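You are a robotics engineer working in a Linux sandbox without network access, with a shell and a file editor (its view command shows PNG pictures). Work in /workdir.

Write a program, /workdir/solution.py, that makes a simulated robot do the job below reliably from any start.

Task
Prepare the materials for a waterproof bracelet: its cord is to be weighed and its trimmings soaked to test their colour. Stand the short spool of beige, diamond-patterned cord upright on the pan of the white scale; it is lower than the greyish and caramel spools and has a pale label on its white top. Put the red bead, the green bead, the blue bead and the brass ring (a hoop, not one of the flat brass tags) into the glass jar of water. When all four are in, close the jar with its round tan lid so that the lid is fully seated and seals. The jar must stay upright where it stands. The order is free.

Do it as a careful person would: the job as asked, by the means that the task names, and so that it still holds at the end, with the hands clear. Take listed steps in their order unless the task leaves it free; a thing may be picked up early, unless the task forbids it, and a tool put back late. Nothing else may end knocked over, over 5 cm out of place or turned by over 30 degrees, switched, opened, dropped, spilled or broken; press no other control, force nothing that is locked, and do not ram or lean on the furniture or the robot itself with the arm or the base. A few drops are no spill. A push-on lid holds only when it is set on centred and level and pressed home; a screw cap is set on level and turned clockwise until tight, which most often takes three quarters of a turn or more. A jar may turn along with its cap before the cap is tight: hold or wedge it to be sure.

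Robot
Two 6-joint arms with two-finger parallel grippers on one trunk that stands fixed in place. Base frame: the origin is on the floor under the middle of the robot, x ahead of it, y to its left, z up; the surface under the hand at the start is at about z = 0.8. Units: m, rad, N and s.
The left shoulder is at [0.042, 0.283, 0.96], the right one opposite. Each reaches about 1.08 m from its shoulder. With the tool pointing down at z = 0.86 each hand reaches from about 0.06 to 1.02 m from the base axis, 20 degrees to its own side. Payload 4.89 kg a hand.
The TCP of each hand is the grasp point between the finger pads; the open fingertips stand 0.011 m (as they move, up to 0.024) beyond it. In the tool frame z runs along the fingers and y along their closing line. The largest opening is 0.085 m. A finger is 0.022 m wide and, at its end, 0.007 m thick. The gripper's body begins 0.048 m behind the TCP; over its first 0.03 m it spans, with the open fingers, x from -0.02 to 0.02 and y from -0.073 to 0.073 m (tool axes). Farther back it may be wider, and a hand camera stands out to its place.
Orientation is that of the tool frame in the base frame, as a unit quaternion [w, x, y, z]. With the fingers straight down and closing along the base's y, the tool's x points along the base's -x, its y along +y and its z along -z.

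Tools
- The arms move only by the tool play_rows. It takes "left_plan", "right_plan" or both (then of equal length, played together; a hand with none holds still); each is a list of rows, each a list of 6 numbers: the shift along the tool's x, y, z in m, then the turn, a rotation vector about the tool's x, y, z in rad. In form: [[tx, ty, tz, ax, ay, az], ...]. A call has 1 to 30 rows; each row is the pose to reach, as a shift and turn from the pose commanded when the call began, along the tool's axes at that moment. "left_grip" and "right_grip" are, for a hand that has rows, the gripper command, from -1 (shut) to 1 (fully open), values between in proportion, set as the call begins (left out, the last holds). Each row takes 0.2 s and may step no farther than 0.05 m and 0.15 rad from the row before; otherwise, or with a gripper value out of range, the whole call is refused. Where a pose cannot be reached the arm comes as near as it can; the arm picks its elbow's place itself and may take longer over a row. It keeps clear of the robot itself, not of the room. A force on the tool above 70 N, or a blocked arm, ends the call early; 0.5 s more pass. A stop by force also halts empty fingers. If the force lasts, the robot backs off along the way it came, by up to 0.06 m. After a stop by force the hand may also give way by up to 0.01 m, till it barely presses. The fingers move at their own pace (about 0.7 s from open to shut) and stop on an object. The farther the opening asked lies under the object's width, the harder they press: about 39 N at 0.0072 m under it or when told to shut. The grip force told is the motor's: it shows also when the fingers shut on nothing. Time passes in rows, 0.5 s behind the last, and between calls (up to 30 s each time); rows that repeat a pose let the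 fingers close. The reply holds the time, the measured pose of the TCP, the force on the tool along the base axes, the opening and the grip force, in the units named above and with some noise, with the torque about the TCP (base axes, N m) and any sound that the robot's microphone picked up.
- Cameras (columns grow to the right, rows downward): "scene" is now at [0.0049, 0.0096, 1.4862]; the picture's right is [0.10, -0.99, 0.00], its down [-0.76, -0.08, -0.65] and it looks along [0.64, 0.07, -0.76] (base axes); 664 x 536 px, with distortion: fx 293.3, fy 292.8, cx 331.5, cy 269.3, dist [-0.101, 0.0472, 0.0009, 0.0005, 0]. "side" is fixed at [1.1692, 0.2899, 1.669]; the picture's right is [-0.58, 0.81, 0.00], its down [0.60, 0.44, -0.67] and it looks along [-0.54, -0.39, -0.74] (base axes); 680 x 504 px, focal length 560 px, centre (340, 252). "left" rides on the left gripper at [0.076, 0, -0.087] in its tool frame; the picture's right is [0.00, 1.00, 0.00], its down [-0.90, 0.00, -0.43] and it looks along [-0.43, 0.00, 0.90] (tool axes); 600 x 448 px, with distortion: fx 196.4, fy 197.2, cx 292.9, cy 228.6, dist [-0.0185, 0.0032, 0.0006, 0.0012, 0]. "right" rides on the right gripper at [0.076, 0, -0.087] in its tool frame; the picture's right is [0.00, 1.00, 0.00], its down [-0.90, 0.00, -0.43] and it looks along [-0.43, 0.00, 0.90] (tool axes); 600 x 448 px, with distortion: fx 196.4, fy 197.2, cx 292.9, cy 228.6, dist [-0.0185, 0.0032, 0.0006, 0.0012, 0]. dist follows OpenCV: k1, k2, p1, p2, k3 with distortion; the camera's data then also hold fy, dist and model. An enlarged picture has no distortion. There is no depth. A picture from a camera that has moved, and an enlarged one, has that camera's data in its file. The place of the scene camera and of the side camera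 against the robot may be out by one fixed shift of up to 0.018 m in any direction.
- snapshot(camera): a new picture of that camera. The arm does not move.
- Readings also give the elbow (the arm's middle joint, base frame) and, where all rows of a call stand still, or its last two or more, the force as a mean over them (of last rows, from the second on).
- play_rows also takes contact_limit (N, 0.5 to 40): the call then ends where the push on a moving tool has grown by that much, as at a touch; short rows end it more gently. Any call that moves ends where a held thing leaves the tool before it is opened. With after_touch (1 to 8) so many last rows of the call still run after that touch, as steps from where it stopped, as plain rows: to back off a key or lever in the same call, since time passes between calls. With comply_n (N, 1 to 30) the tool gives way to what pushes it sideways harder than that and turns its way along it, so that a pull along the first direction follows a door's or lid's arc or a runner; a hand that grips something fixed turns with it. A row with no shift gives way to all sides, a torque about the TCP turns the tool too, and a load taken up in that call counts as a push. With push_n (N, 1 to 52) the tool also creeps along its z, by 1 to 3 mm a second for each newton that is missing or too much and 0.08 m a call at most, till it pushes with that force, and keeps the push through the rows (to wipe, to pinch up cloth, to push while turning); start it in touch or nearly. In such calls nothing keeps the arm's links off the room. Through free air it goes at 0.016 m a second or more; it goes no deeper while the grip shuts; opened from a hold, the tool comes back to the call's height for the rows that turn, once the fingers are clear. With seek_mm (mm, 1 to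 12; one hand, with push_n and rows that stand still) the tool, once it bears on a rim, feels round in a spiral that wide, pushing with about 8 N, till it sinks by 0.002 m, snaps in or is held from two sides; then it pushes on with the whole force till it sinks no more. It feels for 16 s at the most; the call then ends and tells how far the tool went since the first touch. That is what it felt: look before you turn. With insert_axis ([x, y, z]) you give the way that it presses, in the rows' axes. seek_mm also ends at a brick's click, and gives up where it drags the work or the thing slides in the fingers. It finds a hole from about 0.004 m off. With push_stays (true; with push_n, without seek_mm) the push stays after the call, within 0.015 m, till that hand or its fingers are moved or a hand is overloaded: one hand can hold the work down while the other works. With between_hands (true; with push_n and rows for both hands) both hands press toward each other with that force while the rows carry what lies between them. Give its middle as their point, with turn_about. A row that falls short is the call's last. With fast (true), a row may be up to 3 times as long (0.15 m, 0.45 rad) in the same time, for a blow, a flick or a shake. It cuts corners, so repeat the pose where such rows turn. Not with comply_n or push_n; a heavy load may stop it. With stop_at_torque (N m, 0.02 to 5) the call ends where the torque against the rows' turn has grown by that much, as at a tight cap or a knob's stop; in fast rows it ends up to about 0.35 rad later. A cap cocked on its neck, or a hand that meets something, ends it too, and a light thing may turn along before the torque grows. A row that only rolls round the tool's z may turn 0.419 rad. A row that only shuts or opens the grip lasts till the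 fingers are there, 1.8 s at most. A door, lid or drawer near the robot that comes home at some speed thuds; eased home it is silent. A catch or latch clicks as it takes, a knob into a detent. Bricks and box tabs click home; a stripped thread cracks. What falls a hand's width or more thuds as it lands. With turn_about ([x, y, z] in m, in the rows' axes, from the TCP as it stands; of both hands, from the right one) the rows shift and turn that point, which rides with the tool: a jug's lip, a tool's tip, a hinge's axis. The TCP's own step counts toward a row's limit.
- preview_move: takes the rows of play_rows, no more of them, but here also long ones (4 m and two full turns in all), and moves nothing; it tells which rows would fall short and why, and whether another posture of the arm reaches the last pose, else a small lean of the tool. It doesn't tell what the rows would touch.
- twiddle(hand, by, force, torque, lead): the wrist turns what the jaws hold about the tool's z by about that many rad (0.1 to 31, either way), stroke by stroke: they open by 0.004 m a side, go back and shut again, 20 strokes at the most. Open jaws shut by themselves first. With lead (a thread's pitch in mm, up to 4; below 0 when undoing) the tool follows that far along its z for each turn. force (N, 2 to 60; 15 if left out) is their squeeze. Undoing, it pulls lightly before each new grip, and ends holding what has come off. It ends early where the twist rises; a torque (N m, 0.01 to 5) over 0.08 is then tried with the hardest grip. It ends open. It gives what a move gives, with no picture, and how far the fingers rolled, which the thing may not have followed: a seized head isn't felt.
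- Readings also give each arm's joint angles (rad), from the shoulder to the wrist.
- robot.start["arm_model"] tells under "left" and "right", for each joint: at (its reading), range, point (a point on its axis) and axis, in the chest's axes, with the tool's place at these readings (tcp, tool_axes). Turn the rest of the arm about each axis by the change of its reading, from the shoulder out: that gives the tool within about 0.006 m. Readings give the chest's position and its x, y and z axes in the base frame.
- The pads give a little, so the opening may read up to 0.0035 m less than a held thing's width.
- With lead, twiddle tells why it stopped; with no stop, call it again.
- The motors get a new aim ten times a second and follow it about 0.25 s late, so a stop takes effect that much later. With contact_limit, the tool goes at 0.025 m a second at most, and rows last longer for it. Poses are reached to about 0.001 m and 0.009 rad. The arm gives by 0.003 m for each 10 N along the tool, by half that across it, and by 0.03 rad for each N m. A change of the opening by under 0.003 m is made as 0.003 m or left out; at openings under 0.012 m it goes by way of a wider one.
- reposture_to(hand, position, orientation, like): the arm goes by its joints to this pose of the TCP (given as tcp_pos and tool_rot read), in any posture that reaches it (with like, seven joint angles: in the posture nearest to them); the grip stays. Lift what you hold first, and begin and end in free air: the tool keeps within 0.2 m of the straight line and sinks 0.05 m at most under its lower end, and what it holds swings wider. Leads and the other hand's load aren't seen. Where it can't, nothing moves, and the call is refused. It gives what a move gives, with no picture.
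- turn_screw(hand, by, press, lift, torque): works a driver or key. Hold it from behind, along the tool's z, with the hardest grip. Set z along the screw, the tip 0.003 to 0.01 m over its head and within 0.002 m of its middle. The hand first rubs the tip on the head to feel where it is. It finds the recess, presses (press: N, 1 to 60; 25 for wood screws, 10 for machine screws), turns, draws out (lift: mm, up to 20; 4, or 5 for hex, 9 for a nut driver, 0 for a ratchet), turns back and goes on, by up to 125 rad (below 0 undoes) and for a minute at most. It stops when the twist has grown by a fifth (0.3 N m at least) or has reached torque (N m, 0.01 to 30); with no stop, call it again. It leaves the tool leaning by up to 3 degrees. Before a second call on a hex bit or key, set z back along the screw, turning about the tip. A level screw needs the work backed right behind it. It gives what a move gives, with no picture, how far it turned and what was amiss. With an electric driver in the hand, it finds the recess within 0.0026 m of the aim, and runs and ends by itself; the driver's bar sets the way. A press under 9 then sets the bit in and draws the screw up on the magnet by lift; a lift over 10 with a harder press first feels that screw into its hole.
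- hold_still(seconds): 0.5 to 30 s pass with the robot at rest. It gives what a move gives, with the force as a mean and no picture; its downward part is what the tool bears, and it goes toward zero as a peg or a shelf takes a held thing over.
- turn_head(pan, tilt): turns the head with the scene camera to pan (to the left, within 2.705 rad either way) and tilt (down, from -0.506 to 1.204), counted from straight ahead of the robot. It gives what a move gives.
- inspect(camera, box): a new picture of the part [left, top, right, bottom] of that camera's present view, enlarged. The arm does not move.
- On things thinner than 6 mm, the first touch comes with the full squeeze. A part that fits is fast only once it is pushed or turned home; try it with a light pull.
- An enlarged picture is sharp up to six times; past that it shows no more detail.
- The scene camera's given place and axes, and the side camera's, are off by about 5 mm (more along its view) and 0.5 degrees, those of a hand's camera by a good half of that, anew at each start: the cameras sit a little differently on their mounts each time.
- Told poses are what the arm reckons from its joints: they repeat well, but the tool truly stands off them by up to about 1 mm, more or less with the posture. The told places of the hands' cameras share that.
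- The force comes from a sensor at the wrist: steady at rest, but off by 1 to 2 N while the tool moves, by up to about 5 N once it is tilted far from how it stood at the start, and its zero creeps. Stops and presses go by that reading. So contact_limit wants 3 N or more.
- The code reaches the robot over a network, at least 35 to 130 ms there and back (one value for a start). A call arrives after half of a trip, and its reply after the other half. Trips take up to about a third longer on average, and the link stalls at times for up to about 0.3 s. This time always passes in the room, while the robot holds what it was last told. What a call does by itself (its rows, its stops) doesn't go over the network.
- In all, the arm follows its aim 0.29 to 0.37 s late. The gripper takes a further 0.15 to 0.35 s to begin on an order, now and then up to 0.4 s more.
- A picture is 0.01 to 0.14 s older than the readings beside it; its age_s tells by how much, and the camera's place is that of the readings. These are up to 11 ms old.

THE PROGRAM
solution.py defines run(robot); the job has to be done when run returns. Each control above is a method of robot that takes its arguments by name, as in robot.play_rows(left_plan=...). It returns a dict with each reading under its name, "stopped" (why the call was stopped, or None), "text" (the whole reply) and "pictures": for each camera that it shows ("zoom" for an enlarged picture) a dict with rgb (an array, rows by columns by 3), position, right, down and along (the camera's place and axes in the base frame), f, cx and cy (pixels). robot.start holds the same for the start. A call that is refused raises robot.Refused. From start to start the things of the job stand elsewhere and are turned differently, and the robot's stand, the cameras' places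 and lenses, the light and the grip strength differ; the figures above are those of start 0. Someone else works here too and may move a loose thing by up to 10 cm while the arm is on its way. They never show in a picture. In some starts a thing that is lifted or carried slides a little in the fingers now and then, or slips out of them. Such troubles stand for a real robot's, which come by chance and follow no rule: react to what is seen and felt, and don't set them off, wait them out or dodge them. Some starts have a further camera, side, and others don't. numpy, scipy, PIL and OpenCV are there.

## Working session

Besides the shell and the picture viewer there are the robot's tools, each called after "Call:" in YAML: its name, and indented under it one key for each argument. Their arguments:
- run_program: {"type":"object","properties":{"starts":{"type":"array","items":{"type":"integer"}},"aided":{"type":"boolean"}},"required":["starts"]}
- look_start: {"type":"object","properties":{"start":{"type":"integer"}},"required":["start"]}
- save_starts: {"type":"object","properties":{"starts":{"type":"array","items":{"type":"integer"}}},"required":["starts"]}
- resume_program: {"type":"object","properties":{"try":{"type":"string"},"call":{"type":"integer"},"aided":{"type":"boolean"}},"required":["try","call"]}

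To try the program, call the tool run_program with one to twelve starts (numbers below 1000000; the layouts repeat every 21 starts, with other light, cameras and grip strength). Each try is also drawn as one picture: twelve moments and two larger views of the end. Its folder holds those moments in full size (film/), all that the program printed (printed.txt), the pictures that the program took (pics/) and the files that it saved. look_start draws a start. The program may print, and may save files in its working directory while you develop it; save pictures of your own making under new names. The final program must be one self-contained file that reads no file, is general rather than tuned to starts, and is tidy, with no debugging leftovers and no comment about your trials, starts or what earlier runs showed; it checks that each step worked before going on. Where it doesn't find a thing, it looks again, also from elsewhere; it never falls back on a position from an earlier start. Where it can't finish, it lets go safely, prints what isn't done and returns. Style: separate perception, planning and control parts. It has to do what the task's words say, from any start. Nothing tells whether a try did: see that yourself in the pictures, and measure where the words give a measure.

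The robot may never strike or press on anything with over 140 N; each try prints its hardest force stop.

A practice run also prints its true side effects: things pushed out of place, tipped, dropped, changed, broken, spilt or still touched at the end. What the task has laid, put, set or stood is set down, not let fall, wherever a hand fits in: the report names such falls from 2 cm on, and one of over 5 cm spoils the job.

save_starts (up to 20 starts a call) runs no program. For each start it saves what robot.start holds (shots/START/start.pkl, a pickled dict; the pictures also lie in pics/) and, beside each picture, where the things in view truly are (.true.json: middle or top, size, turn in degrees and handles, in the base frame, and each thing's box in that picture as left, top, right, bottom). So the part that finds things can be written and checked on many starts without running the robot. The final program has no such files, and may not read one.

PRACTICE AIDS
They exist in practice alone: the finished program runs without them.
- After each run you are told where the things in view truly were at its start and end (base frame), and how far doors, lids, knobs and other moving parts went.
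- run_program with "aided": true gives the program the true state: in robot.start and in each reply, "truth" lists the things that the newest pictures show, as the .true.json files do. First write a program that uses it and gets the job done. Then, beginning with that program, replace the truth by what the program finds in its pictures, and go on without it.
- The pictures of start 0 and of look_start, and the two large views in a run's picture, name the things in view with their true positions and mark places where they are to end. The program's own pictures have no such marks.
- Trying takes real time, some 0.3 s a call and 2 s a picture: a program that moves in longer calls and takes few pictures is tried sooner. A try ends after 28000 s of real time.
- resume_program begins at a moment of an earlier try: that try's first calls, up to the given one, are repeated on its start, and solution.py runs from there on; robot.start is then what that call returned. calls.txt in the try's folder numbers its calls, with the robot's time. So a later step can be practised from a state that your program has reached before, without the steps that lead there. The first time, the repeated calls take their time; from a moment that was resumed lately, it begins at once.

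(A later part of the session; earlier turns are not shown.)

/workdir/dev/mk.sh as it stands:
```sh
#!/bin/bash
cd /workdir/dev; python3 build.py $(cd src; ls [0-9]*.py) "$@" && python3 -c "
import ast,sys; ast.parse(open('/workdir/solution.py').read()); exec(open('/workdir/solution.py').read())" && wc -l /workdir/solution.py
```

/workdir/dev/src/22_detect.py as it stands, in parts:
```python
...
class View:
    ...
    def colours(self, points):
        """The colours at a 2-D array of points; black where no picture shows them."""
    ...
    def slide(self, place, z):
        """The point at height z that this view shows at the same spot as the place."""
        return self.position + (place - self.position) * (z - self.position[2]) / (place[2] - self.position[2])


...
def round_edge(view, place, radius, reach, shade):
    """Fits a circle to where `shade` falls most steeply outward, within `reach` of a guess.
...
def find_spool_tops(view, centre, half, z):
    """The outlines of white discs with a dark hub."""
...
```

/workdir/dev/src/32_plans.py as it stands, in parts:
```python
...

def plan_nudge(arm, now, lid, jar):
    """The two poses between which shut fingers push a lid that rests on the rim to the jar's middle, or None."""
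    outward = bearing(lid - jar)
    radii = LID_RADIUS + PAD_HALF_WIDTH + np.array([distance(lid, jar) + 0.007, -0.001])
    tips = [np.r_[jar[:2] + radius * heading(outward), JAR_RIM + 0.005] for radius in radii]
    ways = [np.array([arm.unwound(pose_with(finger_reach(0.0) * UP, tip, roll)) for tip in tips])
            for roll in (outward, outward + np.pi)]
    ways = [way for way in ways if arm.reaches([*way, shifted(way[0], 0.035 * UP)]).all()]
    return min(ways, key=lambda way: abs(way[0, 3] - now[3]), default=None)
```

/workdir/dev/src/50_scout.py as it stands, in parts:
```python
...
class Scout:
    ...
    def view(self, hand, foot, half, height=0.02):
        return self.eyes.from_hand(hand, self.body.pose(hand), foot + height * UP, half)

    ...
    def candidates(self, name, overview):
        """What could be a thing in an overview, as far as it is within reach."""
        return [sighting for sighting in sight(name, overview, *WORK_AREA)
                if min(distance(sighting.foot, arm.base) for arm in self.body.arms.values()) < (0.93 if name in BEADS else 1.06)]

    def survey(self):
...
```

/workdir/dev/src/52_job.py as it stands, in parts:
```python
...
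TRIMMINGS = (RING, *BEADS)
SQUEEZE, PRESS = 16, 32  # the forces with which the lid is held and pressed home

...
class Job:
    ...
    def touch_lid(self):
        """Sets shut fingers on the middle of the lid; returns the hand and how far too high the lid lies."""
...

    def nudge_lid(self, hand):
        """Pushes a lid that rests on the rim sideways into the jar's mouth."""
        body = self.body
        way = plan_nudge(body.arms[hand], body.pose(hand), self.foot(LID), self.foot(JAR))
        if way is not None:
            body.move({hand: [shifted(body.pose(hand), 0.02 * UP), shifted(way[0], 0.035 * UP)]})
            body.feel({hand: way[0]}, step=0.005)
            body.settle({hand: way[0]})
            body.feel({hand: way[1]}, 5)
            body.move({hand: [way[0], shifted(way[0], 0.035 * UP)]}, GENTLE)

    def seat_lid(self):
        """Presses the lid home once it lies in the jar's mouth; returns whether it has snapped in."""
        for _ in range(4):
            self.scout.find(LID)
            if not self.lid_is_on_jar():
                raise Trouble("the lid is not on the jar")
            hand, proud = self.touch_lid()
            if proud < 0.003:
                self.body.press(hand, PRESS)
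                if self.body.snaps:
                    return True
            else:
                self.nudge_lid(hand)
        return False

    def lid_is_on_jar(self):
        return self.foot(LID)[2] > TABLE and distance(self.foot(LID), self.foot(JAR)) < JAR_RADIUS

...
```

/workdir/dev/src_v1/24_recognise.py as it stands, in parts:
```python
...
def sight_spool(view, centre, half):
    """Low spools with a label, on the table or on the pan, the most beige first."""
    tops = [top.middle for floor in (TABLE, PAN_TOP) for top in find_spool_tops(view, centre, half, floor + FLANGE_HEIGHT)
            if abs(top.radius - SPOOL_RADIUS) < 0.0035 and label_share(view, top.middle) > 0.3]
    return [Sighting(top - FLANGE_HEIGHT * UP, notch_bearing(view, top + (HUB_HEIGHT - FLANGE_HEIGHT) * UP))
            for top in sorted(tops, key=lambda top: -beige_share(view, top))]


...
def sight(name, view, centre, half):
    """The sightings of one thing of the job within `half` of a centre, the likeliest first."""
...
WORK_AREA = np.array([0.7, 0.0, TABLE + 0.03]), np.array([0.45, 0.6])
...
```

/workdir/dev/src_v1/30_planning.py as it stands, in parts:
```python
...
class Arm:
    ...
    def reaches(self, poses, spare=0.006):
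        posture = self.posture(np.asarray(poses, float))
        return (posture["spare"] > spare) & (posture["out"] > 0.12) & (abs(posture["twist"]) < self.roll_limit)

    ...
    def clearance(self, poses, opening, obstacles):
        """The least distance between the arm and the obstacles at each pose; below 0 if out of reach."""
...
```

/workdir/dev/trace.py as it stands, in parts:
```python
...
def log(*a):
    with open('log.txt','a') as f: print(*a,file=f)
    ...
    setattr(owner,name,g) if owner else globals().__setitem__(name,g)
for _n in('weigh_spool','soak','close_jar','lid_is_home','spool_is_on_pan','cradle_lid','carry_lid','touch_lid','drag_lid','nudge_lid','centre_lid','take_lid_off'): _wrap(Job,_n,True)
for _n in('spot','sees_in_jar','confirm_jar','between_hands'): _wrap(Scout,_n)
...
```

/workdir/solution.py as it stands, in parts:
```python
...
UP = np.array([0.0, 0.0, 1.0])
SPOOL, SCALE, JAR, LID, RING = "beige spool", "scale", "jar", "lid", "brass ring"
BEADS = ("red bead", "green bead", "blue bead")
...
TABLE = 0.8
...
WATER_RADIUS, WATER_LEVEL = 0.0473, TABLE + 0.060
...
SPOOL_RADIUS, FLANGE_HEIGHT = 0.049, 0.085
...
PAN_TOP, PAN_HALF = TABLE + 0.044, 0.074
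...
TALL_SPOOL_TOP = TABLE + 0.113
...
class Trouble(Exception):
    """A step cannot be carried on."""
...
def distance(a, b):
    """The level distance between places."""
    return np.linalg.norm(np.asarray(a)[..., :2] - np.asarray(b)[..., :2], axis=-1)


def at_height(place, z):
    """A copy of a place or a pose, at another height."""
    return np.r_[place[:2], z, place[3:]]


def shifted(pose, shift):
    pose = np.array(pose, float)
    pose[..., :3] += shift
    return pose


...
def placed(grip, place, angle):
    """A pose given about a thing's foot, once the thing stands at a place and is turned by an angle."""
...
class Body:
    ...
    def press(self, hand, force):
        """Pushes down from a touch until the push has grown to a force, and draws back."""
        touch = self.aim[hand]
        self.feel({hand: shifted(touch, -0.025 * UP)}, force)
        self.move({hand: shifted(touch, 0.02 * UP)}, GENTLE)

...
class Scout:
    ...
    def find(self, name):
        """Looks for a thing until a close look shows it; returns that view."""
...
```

```bash
cd /workdir; cat dev/src/20_camera.py dev/src/22_detect.py dev/src/24_recognise.py; cat dev/build.py
```

```text
# ------------------------------------------------------------------------------------------------
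# Perception
#
# Pictures are redrawn as plans: views from straight above onto a level plane, at true scale, with
# colours as shares of the table's own.  Things are found in the plan at the height of their tops.
# ------------------------------------------------------------------------------------------------

class Camera:
    """A pinhole camera; its axes are the picture's right, down and the way it looks."""

    def __init__(self, picture):
        self.position = np.array(picture["position"], float)
        self.axes = np.array([picture[name] for name in ("right", "down", "along")], float).T
        self.focal = np.array([picture["f"], picture.get("fy", picture["f"])], float)
        self.middle = np.array([picture["cx"], picture["cy"]], float)
        self.radial = picture["dist"][:2] if picture.get("dist") is not None else (0.0, 0.0)
        self.size = np.array(picture["rgb"].shape[1::-1])

    def moved(self, turn, shift, about=np.zeros(3)):
        """This camera after a turn (a matrix) about a point and a shift."""
        camera = copy.copy(self)
        camera.position, camera.axes = about + turn @ (self.position - about) + shift, turn @ self.axes
        return camera

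    def pixels(self, points):
        seen = (np.asarray(points) - self.position) @ self.axes
        flat = seen[..., :2] / np.maximum(seen[..., 2:], 1e-3)
        square = np.minimum((flat ** 2).sum(-1, keepdims=True), 3.0)
        return self.middle + self.focal * flat * (1 + self.radial[0] * square + self.radial[1] * square ** 2)

    def box_around(self, centre, half):
        """The part of the picture that shows a level square, or None if it is out of view."""
        corners = self.pixels(centre + half * np.array([[1, 1, 0], [1, -1, 0], [-1, 1, 0], [-1, -1, 0]]))
        low, high = np.clip(corners.min(0), 0, self.size), np.clip(corners.max(0), 0, self.size)
        return [int(v) for v in (*low, *high)] if (high - low).min() > 20 else None


Circle = collections.namedtuple("Circle", "middle radius share edge")


class View:
    """Pictures taken from one place, with the cameras that took them."""

    def __init__(self, pictures, cameras):
        self.cameras, self.position = cameras, cameras[0].position
        self.images = [cv2.GaussianBlur(picture["rgb"].astype(np.float32), (0, 0), 0.7) for picture in pictures]
        pixels = np.concatenate([image[::4, ::4].reshape(-1, 3) for image in self.images]) + 1
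        pale = pixels[saturation(pixels) <= max(0.25, np.quantile(saturation(pixels), 0.2))]
        self.white = np.median(pale[pale.sum(1) >= np.quantile(pale.sum(1), 0.4)], axis=0)

    def colours(self, points):
        """The colours at a 2-D array of points; black where no picture shows them."""
        colours = np.zeros(points.shape, np.float32)
        margin = np.zeros(points.shape[:2])
        for image, camera in zip(self.images, self.cameras):
            pixels = camera.pixels(points)
            inside = np.minimum(pixels, camera.size - 1 - pixels).min(-1)
            taken = cv2.remap(image, (pixels - 0.5).astype(np.float32), None, cv2.INTER_LINEAR,
                              borderMode=cv2.BORDER_REPLICATE)
            colours[inside > margin] = taken[inside > margin]
            margin = np.maximum(margin, inside)
        return (colours + 1) / self.white

    def around(self, centre, radii, count=120):
        """The angles of so many spokes round a centre, and the colours [spoke, radius] on them."""
        angles = np.linspace(0, 2 * np.pi, count, endpoint=False)
        level = centre[:2] + heading(angles)[:, None] * np.asarray(radii)[:, None]
        return angles, self.colours(np.dstack([level, np.full(level.shape[:2], centre[2])]))

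    def slide(self, place, z):
        """The point at height z that this view shows at the same spot as the place."""
        return self.position + (place - self.position) * (z - self.position[2]) / (place[2] - self.position[2])


class Plan:
    """A view redrawn on the level plane at height z, within `half` of a centre."""

    def __init__(self, view, centre, half, z, cell):
        half = np.broadcast_to(half, 2)
        xs, ys = (np.arange(centre[i] - half[i], centre[i] + half[i], cell) for i in (0, 1))
        self.points = np.dstack([*np.meshgrid(xs, ys, indexing="ij"), np.full((len(xs), len(ys)), z)])
        self.colours, self.cell = view.colours(self.points), cell

    def band(self, inner, outer):
        """A kernel that averages between two radii, and the bearing of each of its cells."""
        steps = np.arange(-np.ceil(outer / self.cell), np.ceil(outer / self.cell) + 1) * self.cell
        x, y = np.meshgrid(steps, steps, indexing="ij")
        kernel = (np.hypot(x, y) >= inner) & (np.hypot(x, y) <= outer)
        return kernel / kernel.sum(), np.arctan2(y, x)

    def mean(self, values, inner, outer):
        """For each cell, the mean of the values between two radii round it."""
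        return cv2.filter2D(values.astype(np.float32), -1, self.band(inner, outer)[0])

    def circles(self, radius):
        """For each cell, how much of a circle round it runs along edges (1 is all of it)."""
        shade = cv2.GaussianBlur(np.log(self.colours.mean(-1) + 0.05), (0, 0), 0.8)
        slope = np.gradient(shade, axis=0) + 1j * np.gradient(shade, axis=1)
        grain = slope ** 2 / (abs(slope) ** 2 + 0.012 ** 2)
        kernel, angle = self.band(radius - 1.5 * self.cell, radius + 1.5 * self.cell)
        return (cv2.filter2D(grain.real.astype(np.float32), -1, kernel * np.cos(2 * angle))
                + cv2.filter2D(grain.imag.astype(np.float32), -1, kernel * np.sin(2 * angle)))

    def peaks(self, score, least, apart):
        """The places where a score is highest within `apart` and at least `least`, best first."""
        top = (score == ndimage.maximum_filter(score, int(2 * apart / self.cell))) & (score >= least)
        places = []
        for place in self.points[top][np.argsort(-score[top])]:
            if all(distance(place, other) > apart for other in places):
                places.append(place)
        return places

    def blobs(self, mask, least, most):
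        """The middles of the roundish patches of a mask whose area lies between two bounds."""
        mask = cv2.morphologyEx(mask.astype(np.uint8), cv2.MORPH_OPEN, np.ones((3, 3), np.uint8))
        places = []
        for outline in cv2.findContours(mask, cv2.RETR_EXTERNAL, cv2.CHAIN_APPROX_NONE)[0]:
            moments = cv2.moments(cv2.convexHull(outline))
            filled = moments["m00"] / (np.pi * cv2.minEnclosingCircle(outline)[1] ** 2)
            if least < moments["m00"] * self.cell ** 2 < most and filled > 0.45:
                cells = np.array([moments["m01"], moments["m10"], 0.0]) / moments["m00"]
                places.append(self.points[0, 0] + cells * self.cell)
        return places


def saturation(colours):
    return 1 - colours.min(-1) / colours.max(-1)


def yellowness(colours):
    red, green, blue = np.moveaxis(colours, -1, 0)
    return (np.minimum(red, 1.15 * green) - blue) / (colours.max(-1) + 0.05)


def tealness(colours):
    return np.log(colours[..., 1:].min(-1) / colours[..., 0])


def is_yellow(colours, least=0.25):
    return (yellowness(colours) > least) & (colours[..., 0] > 0.95 * colours[..., 1])


def is_colour(colours, name):
    red, green, blue = np.moveaxis(colours + 0.02, -1, 0)
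    if name == "red":
        return (red > 1.8 * green) & (red > 1.8 * blue) & (green - blue < 0.12 * red)
    if name == "green":
        return (green > 1.4 * red) & (green > 1.2 * blue)
    return (blue > 1.7 * red) & (blue > 1.4 * green)


def is_bare(colours):
    """Whether colours could be those of the bare table, in light or shade."""
    return (saturation(colours) < 0.28) & (colours.mean(-1) > 0.3)


def round_edge(view, place, radius, reach, shade):
    """Fits a circle to where `shade` falls most steeply outward, within `reach` of a guess.

    Returns its middle, its radius, the share of the edge that agrees with it, and that edge.
    """
    for window in (reach, reach / 2.5):
        radii = np.arange(radius - window, radius + window, 0.0001)
        angles, colours = view.around(place, radii)
        fall = -ndimage.gaussian_filter1d(shade(colours), 3, axis=1, order=1, mode="nearest")
        edge = place[:2] + heading(angles) * radii[fall.argmax(1), None]
        circle = np.r_[place[:2], radius]
        for scale in (0.002, 0.0004):
            circle = optimize.least_squares(lambda c: distance(edge, c) - c[2], circle, loss="cauchy", f_scale=scale).x
        place, radius = np.r_[circle[:2], place[2]], circle[2]
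    agree = abs(distance(edge, place) - radius) < 0.0008
    return Circle(place, radius, agree.mean(), np.c_[edge, np.full(len(edge), place[2])])


def find_beads(view, centre, half, colour, z=TABLE + BEAD_HEIGHT / 2):
    """The places of beads of one colour that have bare table round them, the freest first."""
    plan = Plan(view, centre, half, z, 0.001 if np.max(half) > 0.1 else 0.0004)
    found = []
    for place in plan.blobs(is_colour(plan.colours, colour), 130e-6, 650e-6):
        bare = is_bare(view.around(place, np.arange(0.018, 0.06, 0.004))[1])
        if bare[:, :3].mean() > 0.5:
            found.append((bare.mean(), place))
    return [place for _, place in sorted(found, key=lambda item: -item[0])]


def find_rings(view, centre, half, z=TABLE + RING_HEIGHT / 2):
    """The places of brass hoops; a flat tag has no hole and does not count."""
    plan = Plan(view, centre, half, z, 0.001 if np.max(half) > 0.1 else 0.0004)
    brass = np.clip(yellowness(plan.colours) / 0.4, 0, 1)
    inner = RING_RADIUS - RING_HEIGHT
    beside = np.maximum(plan.mean(brass, 0, inner - 0.004), plan.mean(brass, RING_RADIUS + 0.003, RING_RADIUS + 0.008))
    places = plan.peaks(plan.mean(brass, inner, RING_RADIUS) - beside, 0.3, 0.02)
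    hoop = np.linspace(inner, RING_RADIUS, 5)
    return [place for place in places if is_yellow(view.around(place, hoop)[1], 0.2).any(1).mean() > 0.8]


def find_lids(view, centre, half, z=LID_EDGE):
    """The outlines of round tan discs of the lid's size."""
    plan = Plan(view, centre, half, z, 0.002)
    tan = is_yellow(plan.colours) & (plan.colours.max(-1) > 0.45)
    score = plan.mean(tan, 0, LID_RADIUS) - plan.mean(tan, LID_RADIUS + 0.002, LID_RADIUS + 0.02)
    return [round_edge(view, place, LID_RADIUS, 0.008, lambda colours: np.minimum(yellowness(colours), 0.3))
            for place in plan.peaks(score, 0.7, 0.05)]


def water_edge(view, place):
    return round_edge(view, at_height(place, WATER_LEVEL), WATER_RADIUS, 0.005, lambda colours: -np.log(colours[..., 0]))


def shows_jar_at(view, place):
    """Whether the water's edge, which the fingers may hide in part, runs round a place."""
    edge = water_edge(view, place)
    return edge.share > 0.4 and distance(edge.middle, place) < 0.005 and abs(edge.radius - WATER_RADIUS) < 0.004


def find_jars(view, centre, half):
    """The water's edge in jars, the best first; the surface is a faintly teal disc with a dark border."""
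    plan = Plan(view, centre, half, WATER_LEVEL, 0.002)
    bare, light = is_bare(plan.colours), plan.colours.max(-1)

    def tint(inner, outer):
        return plan.mean(tealness(plan.colours) * bare, inner, outer) / (plan.mean(bare, inner, outer) + 0.01)
    teal = np.clip((tint(0, WATER_RADIUS) - tint(JAR_RADIUS + 0.002, JAR_RADIUS + 0.015)) / 0.06, 0, 1)
    hub = plan.mean(light < 0.45 * plan.mean(light, 0, WATER_RADIUS), 0, HUB_RADIUS) > 0.12
    clear = (plan.mean(bare, 0, WATER_RADIUS) > 0.7) & ~hub
    edges = [water_edge(view, place) for place in plan.peaks(plan.circles(WATER_RADIUS) * teal * clear, 0.2, 0.06)[:8]]
    edges = [edge for edge in edges if abs(edge.radius - WATER_RADIUS) < 0.003 and edge.share > 0.5]
    return sorted(edges, key=lambda edge: -edge.share)


def find_spool_tops(view, centre, half, z):
    """The outlines of white discs with a dark hub."""
    plan = Plan(view, centre, half, z, 0.002)
    light = np.log(plan.colours.mean(-1) + 0.05)
    flange = HUB_RADIUS + 0.008, SPOOL_RADIUS - 0.008
    white = plan.mean(is_bare(plan.colours), *flange) > 0.9
    hub = plan.mean(light, *flange) - plan.mean(light, 0, HUB_RADIUS - 0.004) > 0.35
    circles = np.max([plan.circles(SPOOL_RADIUS + more) for more in (-0.003, 0, 0.003)], axis=0)

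    def whiteness(colours):
        return np.minimum(colours.min(-1) / np.median(colours[:, 0].min(-1)), 1.1)
    return [round_edge(view, place, SPOOL_RADIUS, 0.007, whiteness)
            for place in plan.peaks(circles * (white & hub), 0.3, 0.06)]


def has_bare_bore(view, place):
    """Whether a white disc is dark in its very middle."""
    light = view.around(place, [0.0, 0.004, 0.008, 0.034], 24)[1].mean(-1)
    return np.mean(light[:, :3] < 0.55 * np.median(light[:, 3])) > 0.5


def label_share(view, place):
    """How much of a spool's dark hub is covered by a pale label."""
    light = view.around(place, [HUB_RADIUS - 0.002, HUB_RADIUS + 0.02])[1].mean(-1)
    return np.mean(light[:, 0] > 0.6 * np.median(light[:, 1]))


def beige_share(view, place):
    """How much of the side of a spool that faces the camera is beige."""
    around = place[:2] + 0.036 * heading(bearing(view.position - place) + np.linspace(-1, 1, 21))
    points = [[[x, y, z] for x, y in around] for z in place[2] - np.linspace(0.03, 0.07, 9)]
    colours = view.colours(np.array(points))
    red, green, blue = np.moveaxis(colours, -1, 0)
    return np.mean((red > green) & (green - blue > 0.4 * (red - green)) & (abs(saturation(colours) - 0.42) < 0.22))


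def notch_bearing(view, place):
    """The bearing of one of the six notches round a spool's bore."""
    angles, colours = view.around(place, np.arange(0.0085, 0.0115, 0.0005), 180)
    light = colours.mean((1, 2))
    dips = ndimage.grey_closing(light, 24, mode="wrap") - light
    return np.angle(np.sum(dips * np.exp(6j * angles))) / 6


def find_scales(view, centre, half):
    """The pan's middle and the bearing of the scale's back, from its green and yellow keys."""
    plan = Plan(view, centre, half, PAN_TOP - 0.002, 0.001)
    greens = plan.blobs(is_colour(plan.colours, "green"), 90e-6, 450e-6)
    yellows = plan.blobs(is_yellow(plan.colours, 0.4), 90e-6, 450e-6)
    scales = []
    for green, yellow in itertools.product(greens, yellows):
        if abs(distance(green, yellow) - KEY_SPACING) < 0.004:
            back = bearing(green - yellow) - np.pi / 2
            pan = green[:2] + KEY_TO_PAN[0] * heading(back) + KEY_TO_PAN[1] * heading(back + np.pi / 2)
            scales.append((np.r_[pan, PAN_TOP], back))
    return scales


def fit_mount(sightings):
    """How a hand camera truly sits, from its sightings (pose, eye, outline) of the resting lid.

    Returns the shift and the turn to add to the told camera, in the tool frame, and the misfit.
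    """
    def misses(guess):
        found = [guess[:3] * 0.07, guess[3:6] * 0.05]
        for pose, eye, outline in sightings:
            axes = tool_axes(pose)
            rays, true_eye = (outline - eye) @ turns(axes @ guess[3:6]).T, eye + axes @ guess[:3]
            hits = true_eye + rays * (LID_EDGE - true_eye[2]) / rays[:, 2:]
            found.append((distance(hits, guess[6:]) - LID_RADIUS) / 3)
        return np.concatenate(found)
    guess = np.r_[np.zeros(6), sightings[0][2].mean(0)[:2]]
    fit = optimize.least_squares(misses, guess, loss="soft_l1", f_scale=0.0003, x_scale=0.001)
    return fit.x[:3], fit.x[3:6], 3 * np.sqrt(np.mean(fit.fun[6:] ** 2))


# A sighting tells where a thing's foot is and, for the spool and the scale, how it is turned.
Sighting = collections.namedtuple("Sighting", "foot bearing", defaults=[0.0])


def sight_spool(view, centre, half):
    """Low spools with a label, on the table or on the pan, the most beige first."""
    tops = [top.middle for floor in (TABLE, PAN_TOP) for top in find_spool_tops(view, centre, half, floor + FLANGE_HEIGHT)
            if abs(top.radius - SPOOL_RADIUS) < 0.0035 and label_share(view, top.middle) > 0.3]
    return [Sighting(top - FLANGE_HEIGHT * UP, notch_bearing(view, top + (HUB_HEIGHT - FLANGE_HEIGHT) * UP))
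            for top in sorted(tops, key=lambda top: -beige_share(view, top))]


def sight_lid(view, centre, half):
    """Lids on the table or on the jar."""
    return [Sighting(at_height(lid.middle, floor)) for floor in (TABLE, TABLE + LID_RISE)
            for lid in find_lids(view, centre, half, floor + LID_EDGE - TABLE)
            if abs(lid.radius - LID_RADIUS) < 0.004]


def sight(name, view, centre, half):
    """The sightings of one thing of the job within `half` of a centre, the likeliest first."""
    if name == SPOOL:
        return sight_spool(view, centre, half)
    if name == LID:
        return sight_lid(view, centre, half)
    if name == SCALE:
        return [Sighting(*scale) for scale in find_scales(view, centre, half)]
    if name == JAR:
        places = [jar.middle for jar in find_jars(view, centre, half)]
    else:
        places = find_rings(view, centre, half) if name == RING else find_beads(view, centre, half, name.split()[0])
    return [Sighting(at_height(place, TABLE)) for place in places]


def shows_in_jar(name, view, jar):
    """Whether a bead floats in the jar, or the ring lies on its bottom."""
    plan = Plan(view, jar, WATER_RADIUS, TABLE + 0.007 if name == RING else WATER_LEVEL, 0.0005)
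    coloured = is_yellow(plan.colours, 0.15) if name == RING else is_colour(plan.colours, name.split()[0])
    return np.sum(coloured & (distance(plan.points, jar) < WATER_RADIUS)) * plan.cell ** 2 > 100e-6


def litter_round(view, foot, radius):
    """Whatever lies on the table near a small thing, as thin obstacles."""
    plan = Plan(view, foot, 0.036, TABLE + 0.005, 0.003)
    lying = ~is_bare(plan.colours) & (distance(plan.points, foot) > radius + 0.005)
    return [(x, y, 0.001, TABLE + BEAD_HEIGHT) for x, y, _ in plan.points[lying]]


def tall_spools(view, centre, half):
    """The tops of the spools other than the beige one."""
    beige = [view.slide(spool.foot + FLANGE_HEIGHT * UP, TALL_SPOOL_TOP) for spool in sight_spool(view, centre, half)[:1]]
    return [top for top in find_spool_tops(view, centre, half, TALL_SPOOL_TOP)
            if has_bare_bore(view, top.middle) and all(distance(top.middle, other) > 0.03 for other in beige)]


def spool_obstacles(far, near):
    """Obstacles for spools that were seen roughly from afar and, some of them, closely by a hand."""
    offsets = [close.middle - rough.middle for close, rough in itertools.product(near, far)
               if distance(close.middle, rough.middle) < 0.055]
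    shift, doubt = (np.median(offsets, axis=0), 0.008) if offsets else (0.0, 0.03)
    tops = [(top.middle, top.radius) for top in near]
    tops += [(top.middle + shift, top.radius + doubt) for top in far
             if all(distance(top.middle + shift, close.middle) > 0.04 for close in near)]
    return [(*middle[:2], max(radius, SPOOL_RADIUS), TALL_SPOOL_TOP + 0.006) for middle, radius in tops]


def scale_obstacles(scale):
    """Cylinders that cover the scale's case."""
    return [(*(scale.foot[:2] + back * heading(scale.bearing) + aside * heading(scale.bearing + np.pi / 2)),
             0.058, PAN_TOP + 0.002) for back in (-0.108, -0.033, 0.042) for aside in (-0.043, 0.043)]


WORK_AREA = np.array([0.7, 0.0, TABLE + 0.03]), np.array([0.45, 0.6])


class Eyes:
    """Takes enlarged pictures and makes views of them."""

    def __init__(self, robot, start_poses):
        self.robot, self.start_poses = robot, start_poses
        self.cameras = {name: Camera(picture) for name, picture in robot.start["pictures"].items()}
        self.mounts = {hand: (np.zeros(3), np.zeros(3)) for hand in HANDS}

    def picture(self, name, camera, centre, half):
        box = camera.box_around(centre, half)
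        if box is None:
            return self.robot.snapshot(camera=name)["pictures"][name]
        return self.robot.inspect(camera=name, box=box)["pictures"]["zoom"]

    def overview(self):
        """The work area from the head, in four tiles."""
        centre, half = WORK_AREA[0], np.r_[WORK_AREA[1], 0.0] / 2
        pictures = [self.picture("scene", self.cameras["scene"], centre + half * (x, y, 0), half + (0.02, 0.02, 0))
                    for x in (-1, 1) for y in (-1, 1)]
        return View(pictures, [Camera(picture) for picture in pictures])

    def from_hand(self, hand, pose, centre, half):
        """A level square as the camera of a hand at this pose sees it."""
        start, axes = self.start_poses[hand], tool_axes(pose)
        expected = self.cameras[hand].moved(axes @ tool_axes(start).T, pose[:3] - start[:3], start[:3])
        picture = self.picture(hand, expected, centre, half)
        shift, turn = self.mounts[hand]
        camera = Camera(picture)
        return View([picture], [camera.moved(turns(axes @ turn), axes @ shift, camera.position)])
import sys,glob
parts=sys.argv[1:]
open('/workdir/solution.py','w').write(''.join(open(f'/workdir/dev/src/{p}' if '/' not in p else p).read() for p in parts))
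```

```bash
cd /workdir; ls runs | tail -30; cat dev/exp4.py; ls runs/023_start110 | head -30
```

```text
016_start15
016_start16
016_start17
016_start18
016_start19
016_start20
017_start42
017_start47
017_start54
017_start61
018_start42
018_start47
018_start54
019_start42
019_start54
020_start42
021_start105
021_start106
021_start107
021_start108
021_start109
021_start110
021_start111
021_start112
021_start113
021_start114
022_start109
022_start110
023_start109
023_start110

def run(robot):
    job=Job(robot); body,scout=job.body,job.scout; scout.survey(); scout.calibrate('right'); scout.calibrate('left')
    scout.find(SCALE)
    for off in ((3,0),(0,3),(-4,0),(0,-6),(0,0),(0,0)):
        scout.find(JAR); seat=at_height(scout.between_hands(JAR),TABLE+LID_RISE)+np.r_[off,0]/1000
        scout.find(LID); lid=scout.between_hands(LID); job.bare_places.append(lid)
        log('RES =====',off,job.foot(JAR).round(4))
        body.snaps=0; job.carry_lid(lid,seat,*job.plan_lid(lid,seat))
        log('RES seated',body.snaps,job.seat_lid(),job.lid_is_home())
        job.take_lid_off()
calls.txt
film
film.png
log.txt
pics
printed.txt
solution.py
```

```bash
cd /workdir/dev && python3 - <<'E'
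import re
p='src/52_job.py'; s=open(p).read()
a=s.index('    def nudge_lid'); b=s.index('    def lid_is_on_jar')
s=s[:a]+'''    def seat_lid(self):
        """Presses the lid home if it lies in the jar's mouth; returns whether it has snapped in."""
        for force in PRESSES:
            self.scout.find(LID)
            if not self.lid_is_on_jar():
                raise Trouble("the lid is not on the jar")
            hand, proud = self.touch_lid()
            if proud > 0.003:
                return False
            self.body.press(hand, force)
            if self.body.snaps:
                return True
        return False

'''+s[b:]
s=s.replace("SQUEEZE, PRESS = 16, 32  # the forces with which the lid is held and pressed home","SQUEEZE, PRESSES = 16, (32, 40)  # the forces with which the lid is held and pressed home")
open(p,'w').write(s)
p='src/32_plans.py'; s=open(p).read()
s=s[:s.index('\n\ndef plan_nudge')]
open(p,'w').write(s)
p='trace.py'; s=open(p).read(); s=s.replace("'nudge_lid',","'seat_lid',"); open(p,'w').write(s)
E
tail -5 src/32_plans.py; ./mk.sh; awk 'length>120{print FILENAME": "FNR": "$0}' src/*.py; grep -n "^$" -c ../solution.py; python3 - <<'E'
import re
s=open('/workdir/solution.py').read()
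print([m.start() for m in re.finditer(r'\n\n\n\n',s)])
import ast,collections
t=ast.parse(s)
names=collections.Counter(n.id for n in ast.walk(t) if isinstance(n,ast.Name) and isinstance(n.ctx,ast.Load))
attrs=collections.Counter(n.attr for n in ast.walk(t) if isinstance(n,ast.Attribute) and isinstance(n.ctx,ast.Load))
for n in ast.walk(t):
    if isinstance(n,(ast.FunctionDef,ast.ClassDef)) and not names[n.name] and not attrs[n.name]: print('unused',n.name)
    if isinstance(n,ast.Name) and isinstance(n.ctx,ast.Store) and not names[n.id]: print('unused var',n.id,n.lineno)
E
```

```text
        way = np.linspace(lid, lid + share * (bare - lid), 12)
        gaps = (distance(way[:, None], standing) - standing[:, 2] - LID_RADIUS).min(1)
        if gaps.min() >= min(gaps[0], 0.01) and plan_cradle(arms, way[-1], seat, seat, obstacles):
            return way[-1]
    raise Trouble("there is no clear way to slide the lid")
1412 /workdir/solution.py
src/22_detect.py: 171:     return round_edge(view, at_height(place, WATER_LEVEL), WATER_RADIUS, 0.005, lambda colours: -np.log(colours[..., 0]))
src/24_recognise.py: 9:     tops = [top.middle for floor in (TABLE, PAN_TOP) for top in find_spool_tops(view, centre, half, floor + FLANGE_HEIGHT)
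src/24_recognise.py: 53:     beige = [view.slide(spool.foot + FLANGE_HEIGHT * UP, TALL_SPOOL_TOP) for spool in sight_spool(view, centre, half)[:1]]
src/32_plans.py: 29:         poses = poses[(arm.clearance(poses, opening, wall + obstacles) > 0.003) & arm.reaches(shifted(poses, 0.05 * UP))]
src/32_plans.py: 88:         ends = [swings[arms[hand].reaches(placed(grip, goal + 0.04 * UP, angle + swings))] for hand, grip, angle in pinches]
src/50_scout.py: 59:                 if min(distance(sighting.foot, arm.base) for arm in self.body.arms.values()) < (0.93 if name in BEADS else 1.06)]
269
[32777]
unused run
unused __init__
unused __init__
unused __init__
unused __init__
unused __init__
unused __init__
unused __init__
unused __init__
unused var _ 1117
unused var _ 912
unused var _ 929
unused var _ 1300
unused var _ 1334
unused var _ 312
unused var _ 481
unused var _ 1010
```

```bash
cd /workdir/dev && python3 - <<'E'
def rep(p,a,b):
    s=open(p).read(); assert s.count(a)==1,(p,a,s.count(a)); open(p,'w').write(s.replace(a,b))
rep('src/22_detect.py','''    return round_edge(view, at_height(place, WATER_LEVEL), WATER_RADIUS, 0.005, lambda colours: -np.log(colours[..., 0]))
''','''    """The outline of a water surface near a place."""
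    return round_edge(view, at_height(place, WATER_LEVEL), WATER_RADIUS, 0.005,
                      lambda colours: -np.log(colours[..., 0]))
''')
rep('src/24_recognise.py','''    tops = [top.middle for floor in (TABLE, PAN_TOP) for top in find_spool_tops(view, centre, half, floor + FLANGE_HEIGHT)
''','''    tops = [top.middle for floor in (TABLE, PAN_TOP)
            for top in find_spool_tops(view, centre, half, floor + FLANGE_HEIGHT)
''')
rep('src/24_recognise.py','''    beige = [view.slide(spool.foot + FLANGE_HEIGHT * UP, TALL_SPOOL_TOP) for spool in sight_spool(view, centre, half)[:1]]
''','''    beige = [view.slide(spool.foot + FLANGE_HEIGHT * UP, TALL_SPOOL_TOP)
             for spool in sight_spool(view, centre, half)[:1]]
''')
rep('src/32_plans.py','''        poses = poses[(arm.clearance(poses, opening, wall + obstacles) > 0.003) & arm.reaches(shifted(poses, 0.05 * UP))]
''','''        fitting = arm.clearance(poses, opening, wall + obstacles) > 0.003
        poses = poses[fitting & arm.reaches(shifted(poses, 0.05 * UP))]
''')
rep('src/32_plans.py','''        ends = [swings[arms[hand].reaches(placed(grip, goal + 0.04 * UP, angle + swings))] for hand, grip, angle in pinches]
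''','''        ends = [swings[arms[hand].reaches(placed(grip, goal + 0.04 * UP, angle + swings))]
                for hand, grip, angle in pinches]
''')
rep('src/50_scout.py','''        return [sighting for sighting in sight(name, overview, *WORK_AREA)
                if min(distance(sighting.foot, arm.base) for arm in self.body.arms.values()) < (0.93 if name in BEADS else 1.06)]
''','''        reach = 0.93 if name in BEADS else 1.06
        return [sighting for sighting in sight(name, overview, *WORK_AREA)
                if min(distance(sighting.foot, arm.base) for arm in self.body.arms.values()) < reach]
''')
s=open('src/30_planning.py').read().rstrip('\n')+'\n'; open('src/30_planning.py','w').write(s)
E
./mk.sh; python3 - <<'E'
import re
s=open('/workdir/solution.py').read()
print([s[m.start()-50:m.start()+80] for m in re.finditer(r'\n\n\n\n',s)])
E
./mk.sh /workdir/dev/trace.py
```

```text
1418 /workdir/solution.py
[]
1459 /workdir/solution.py
```

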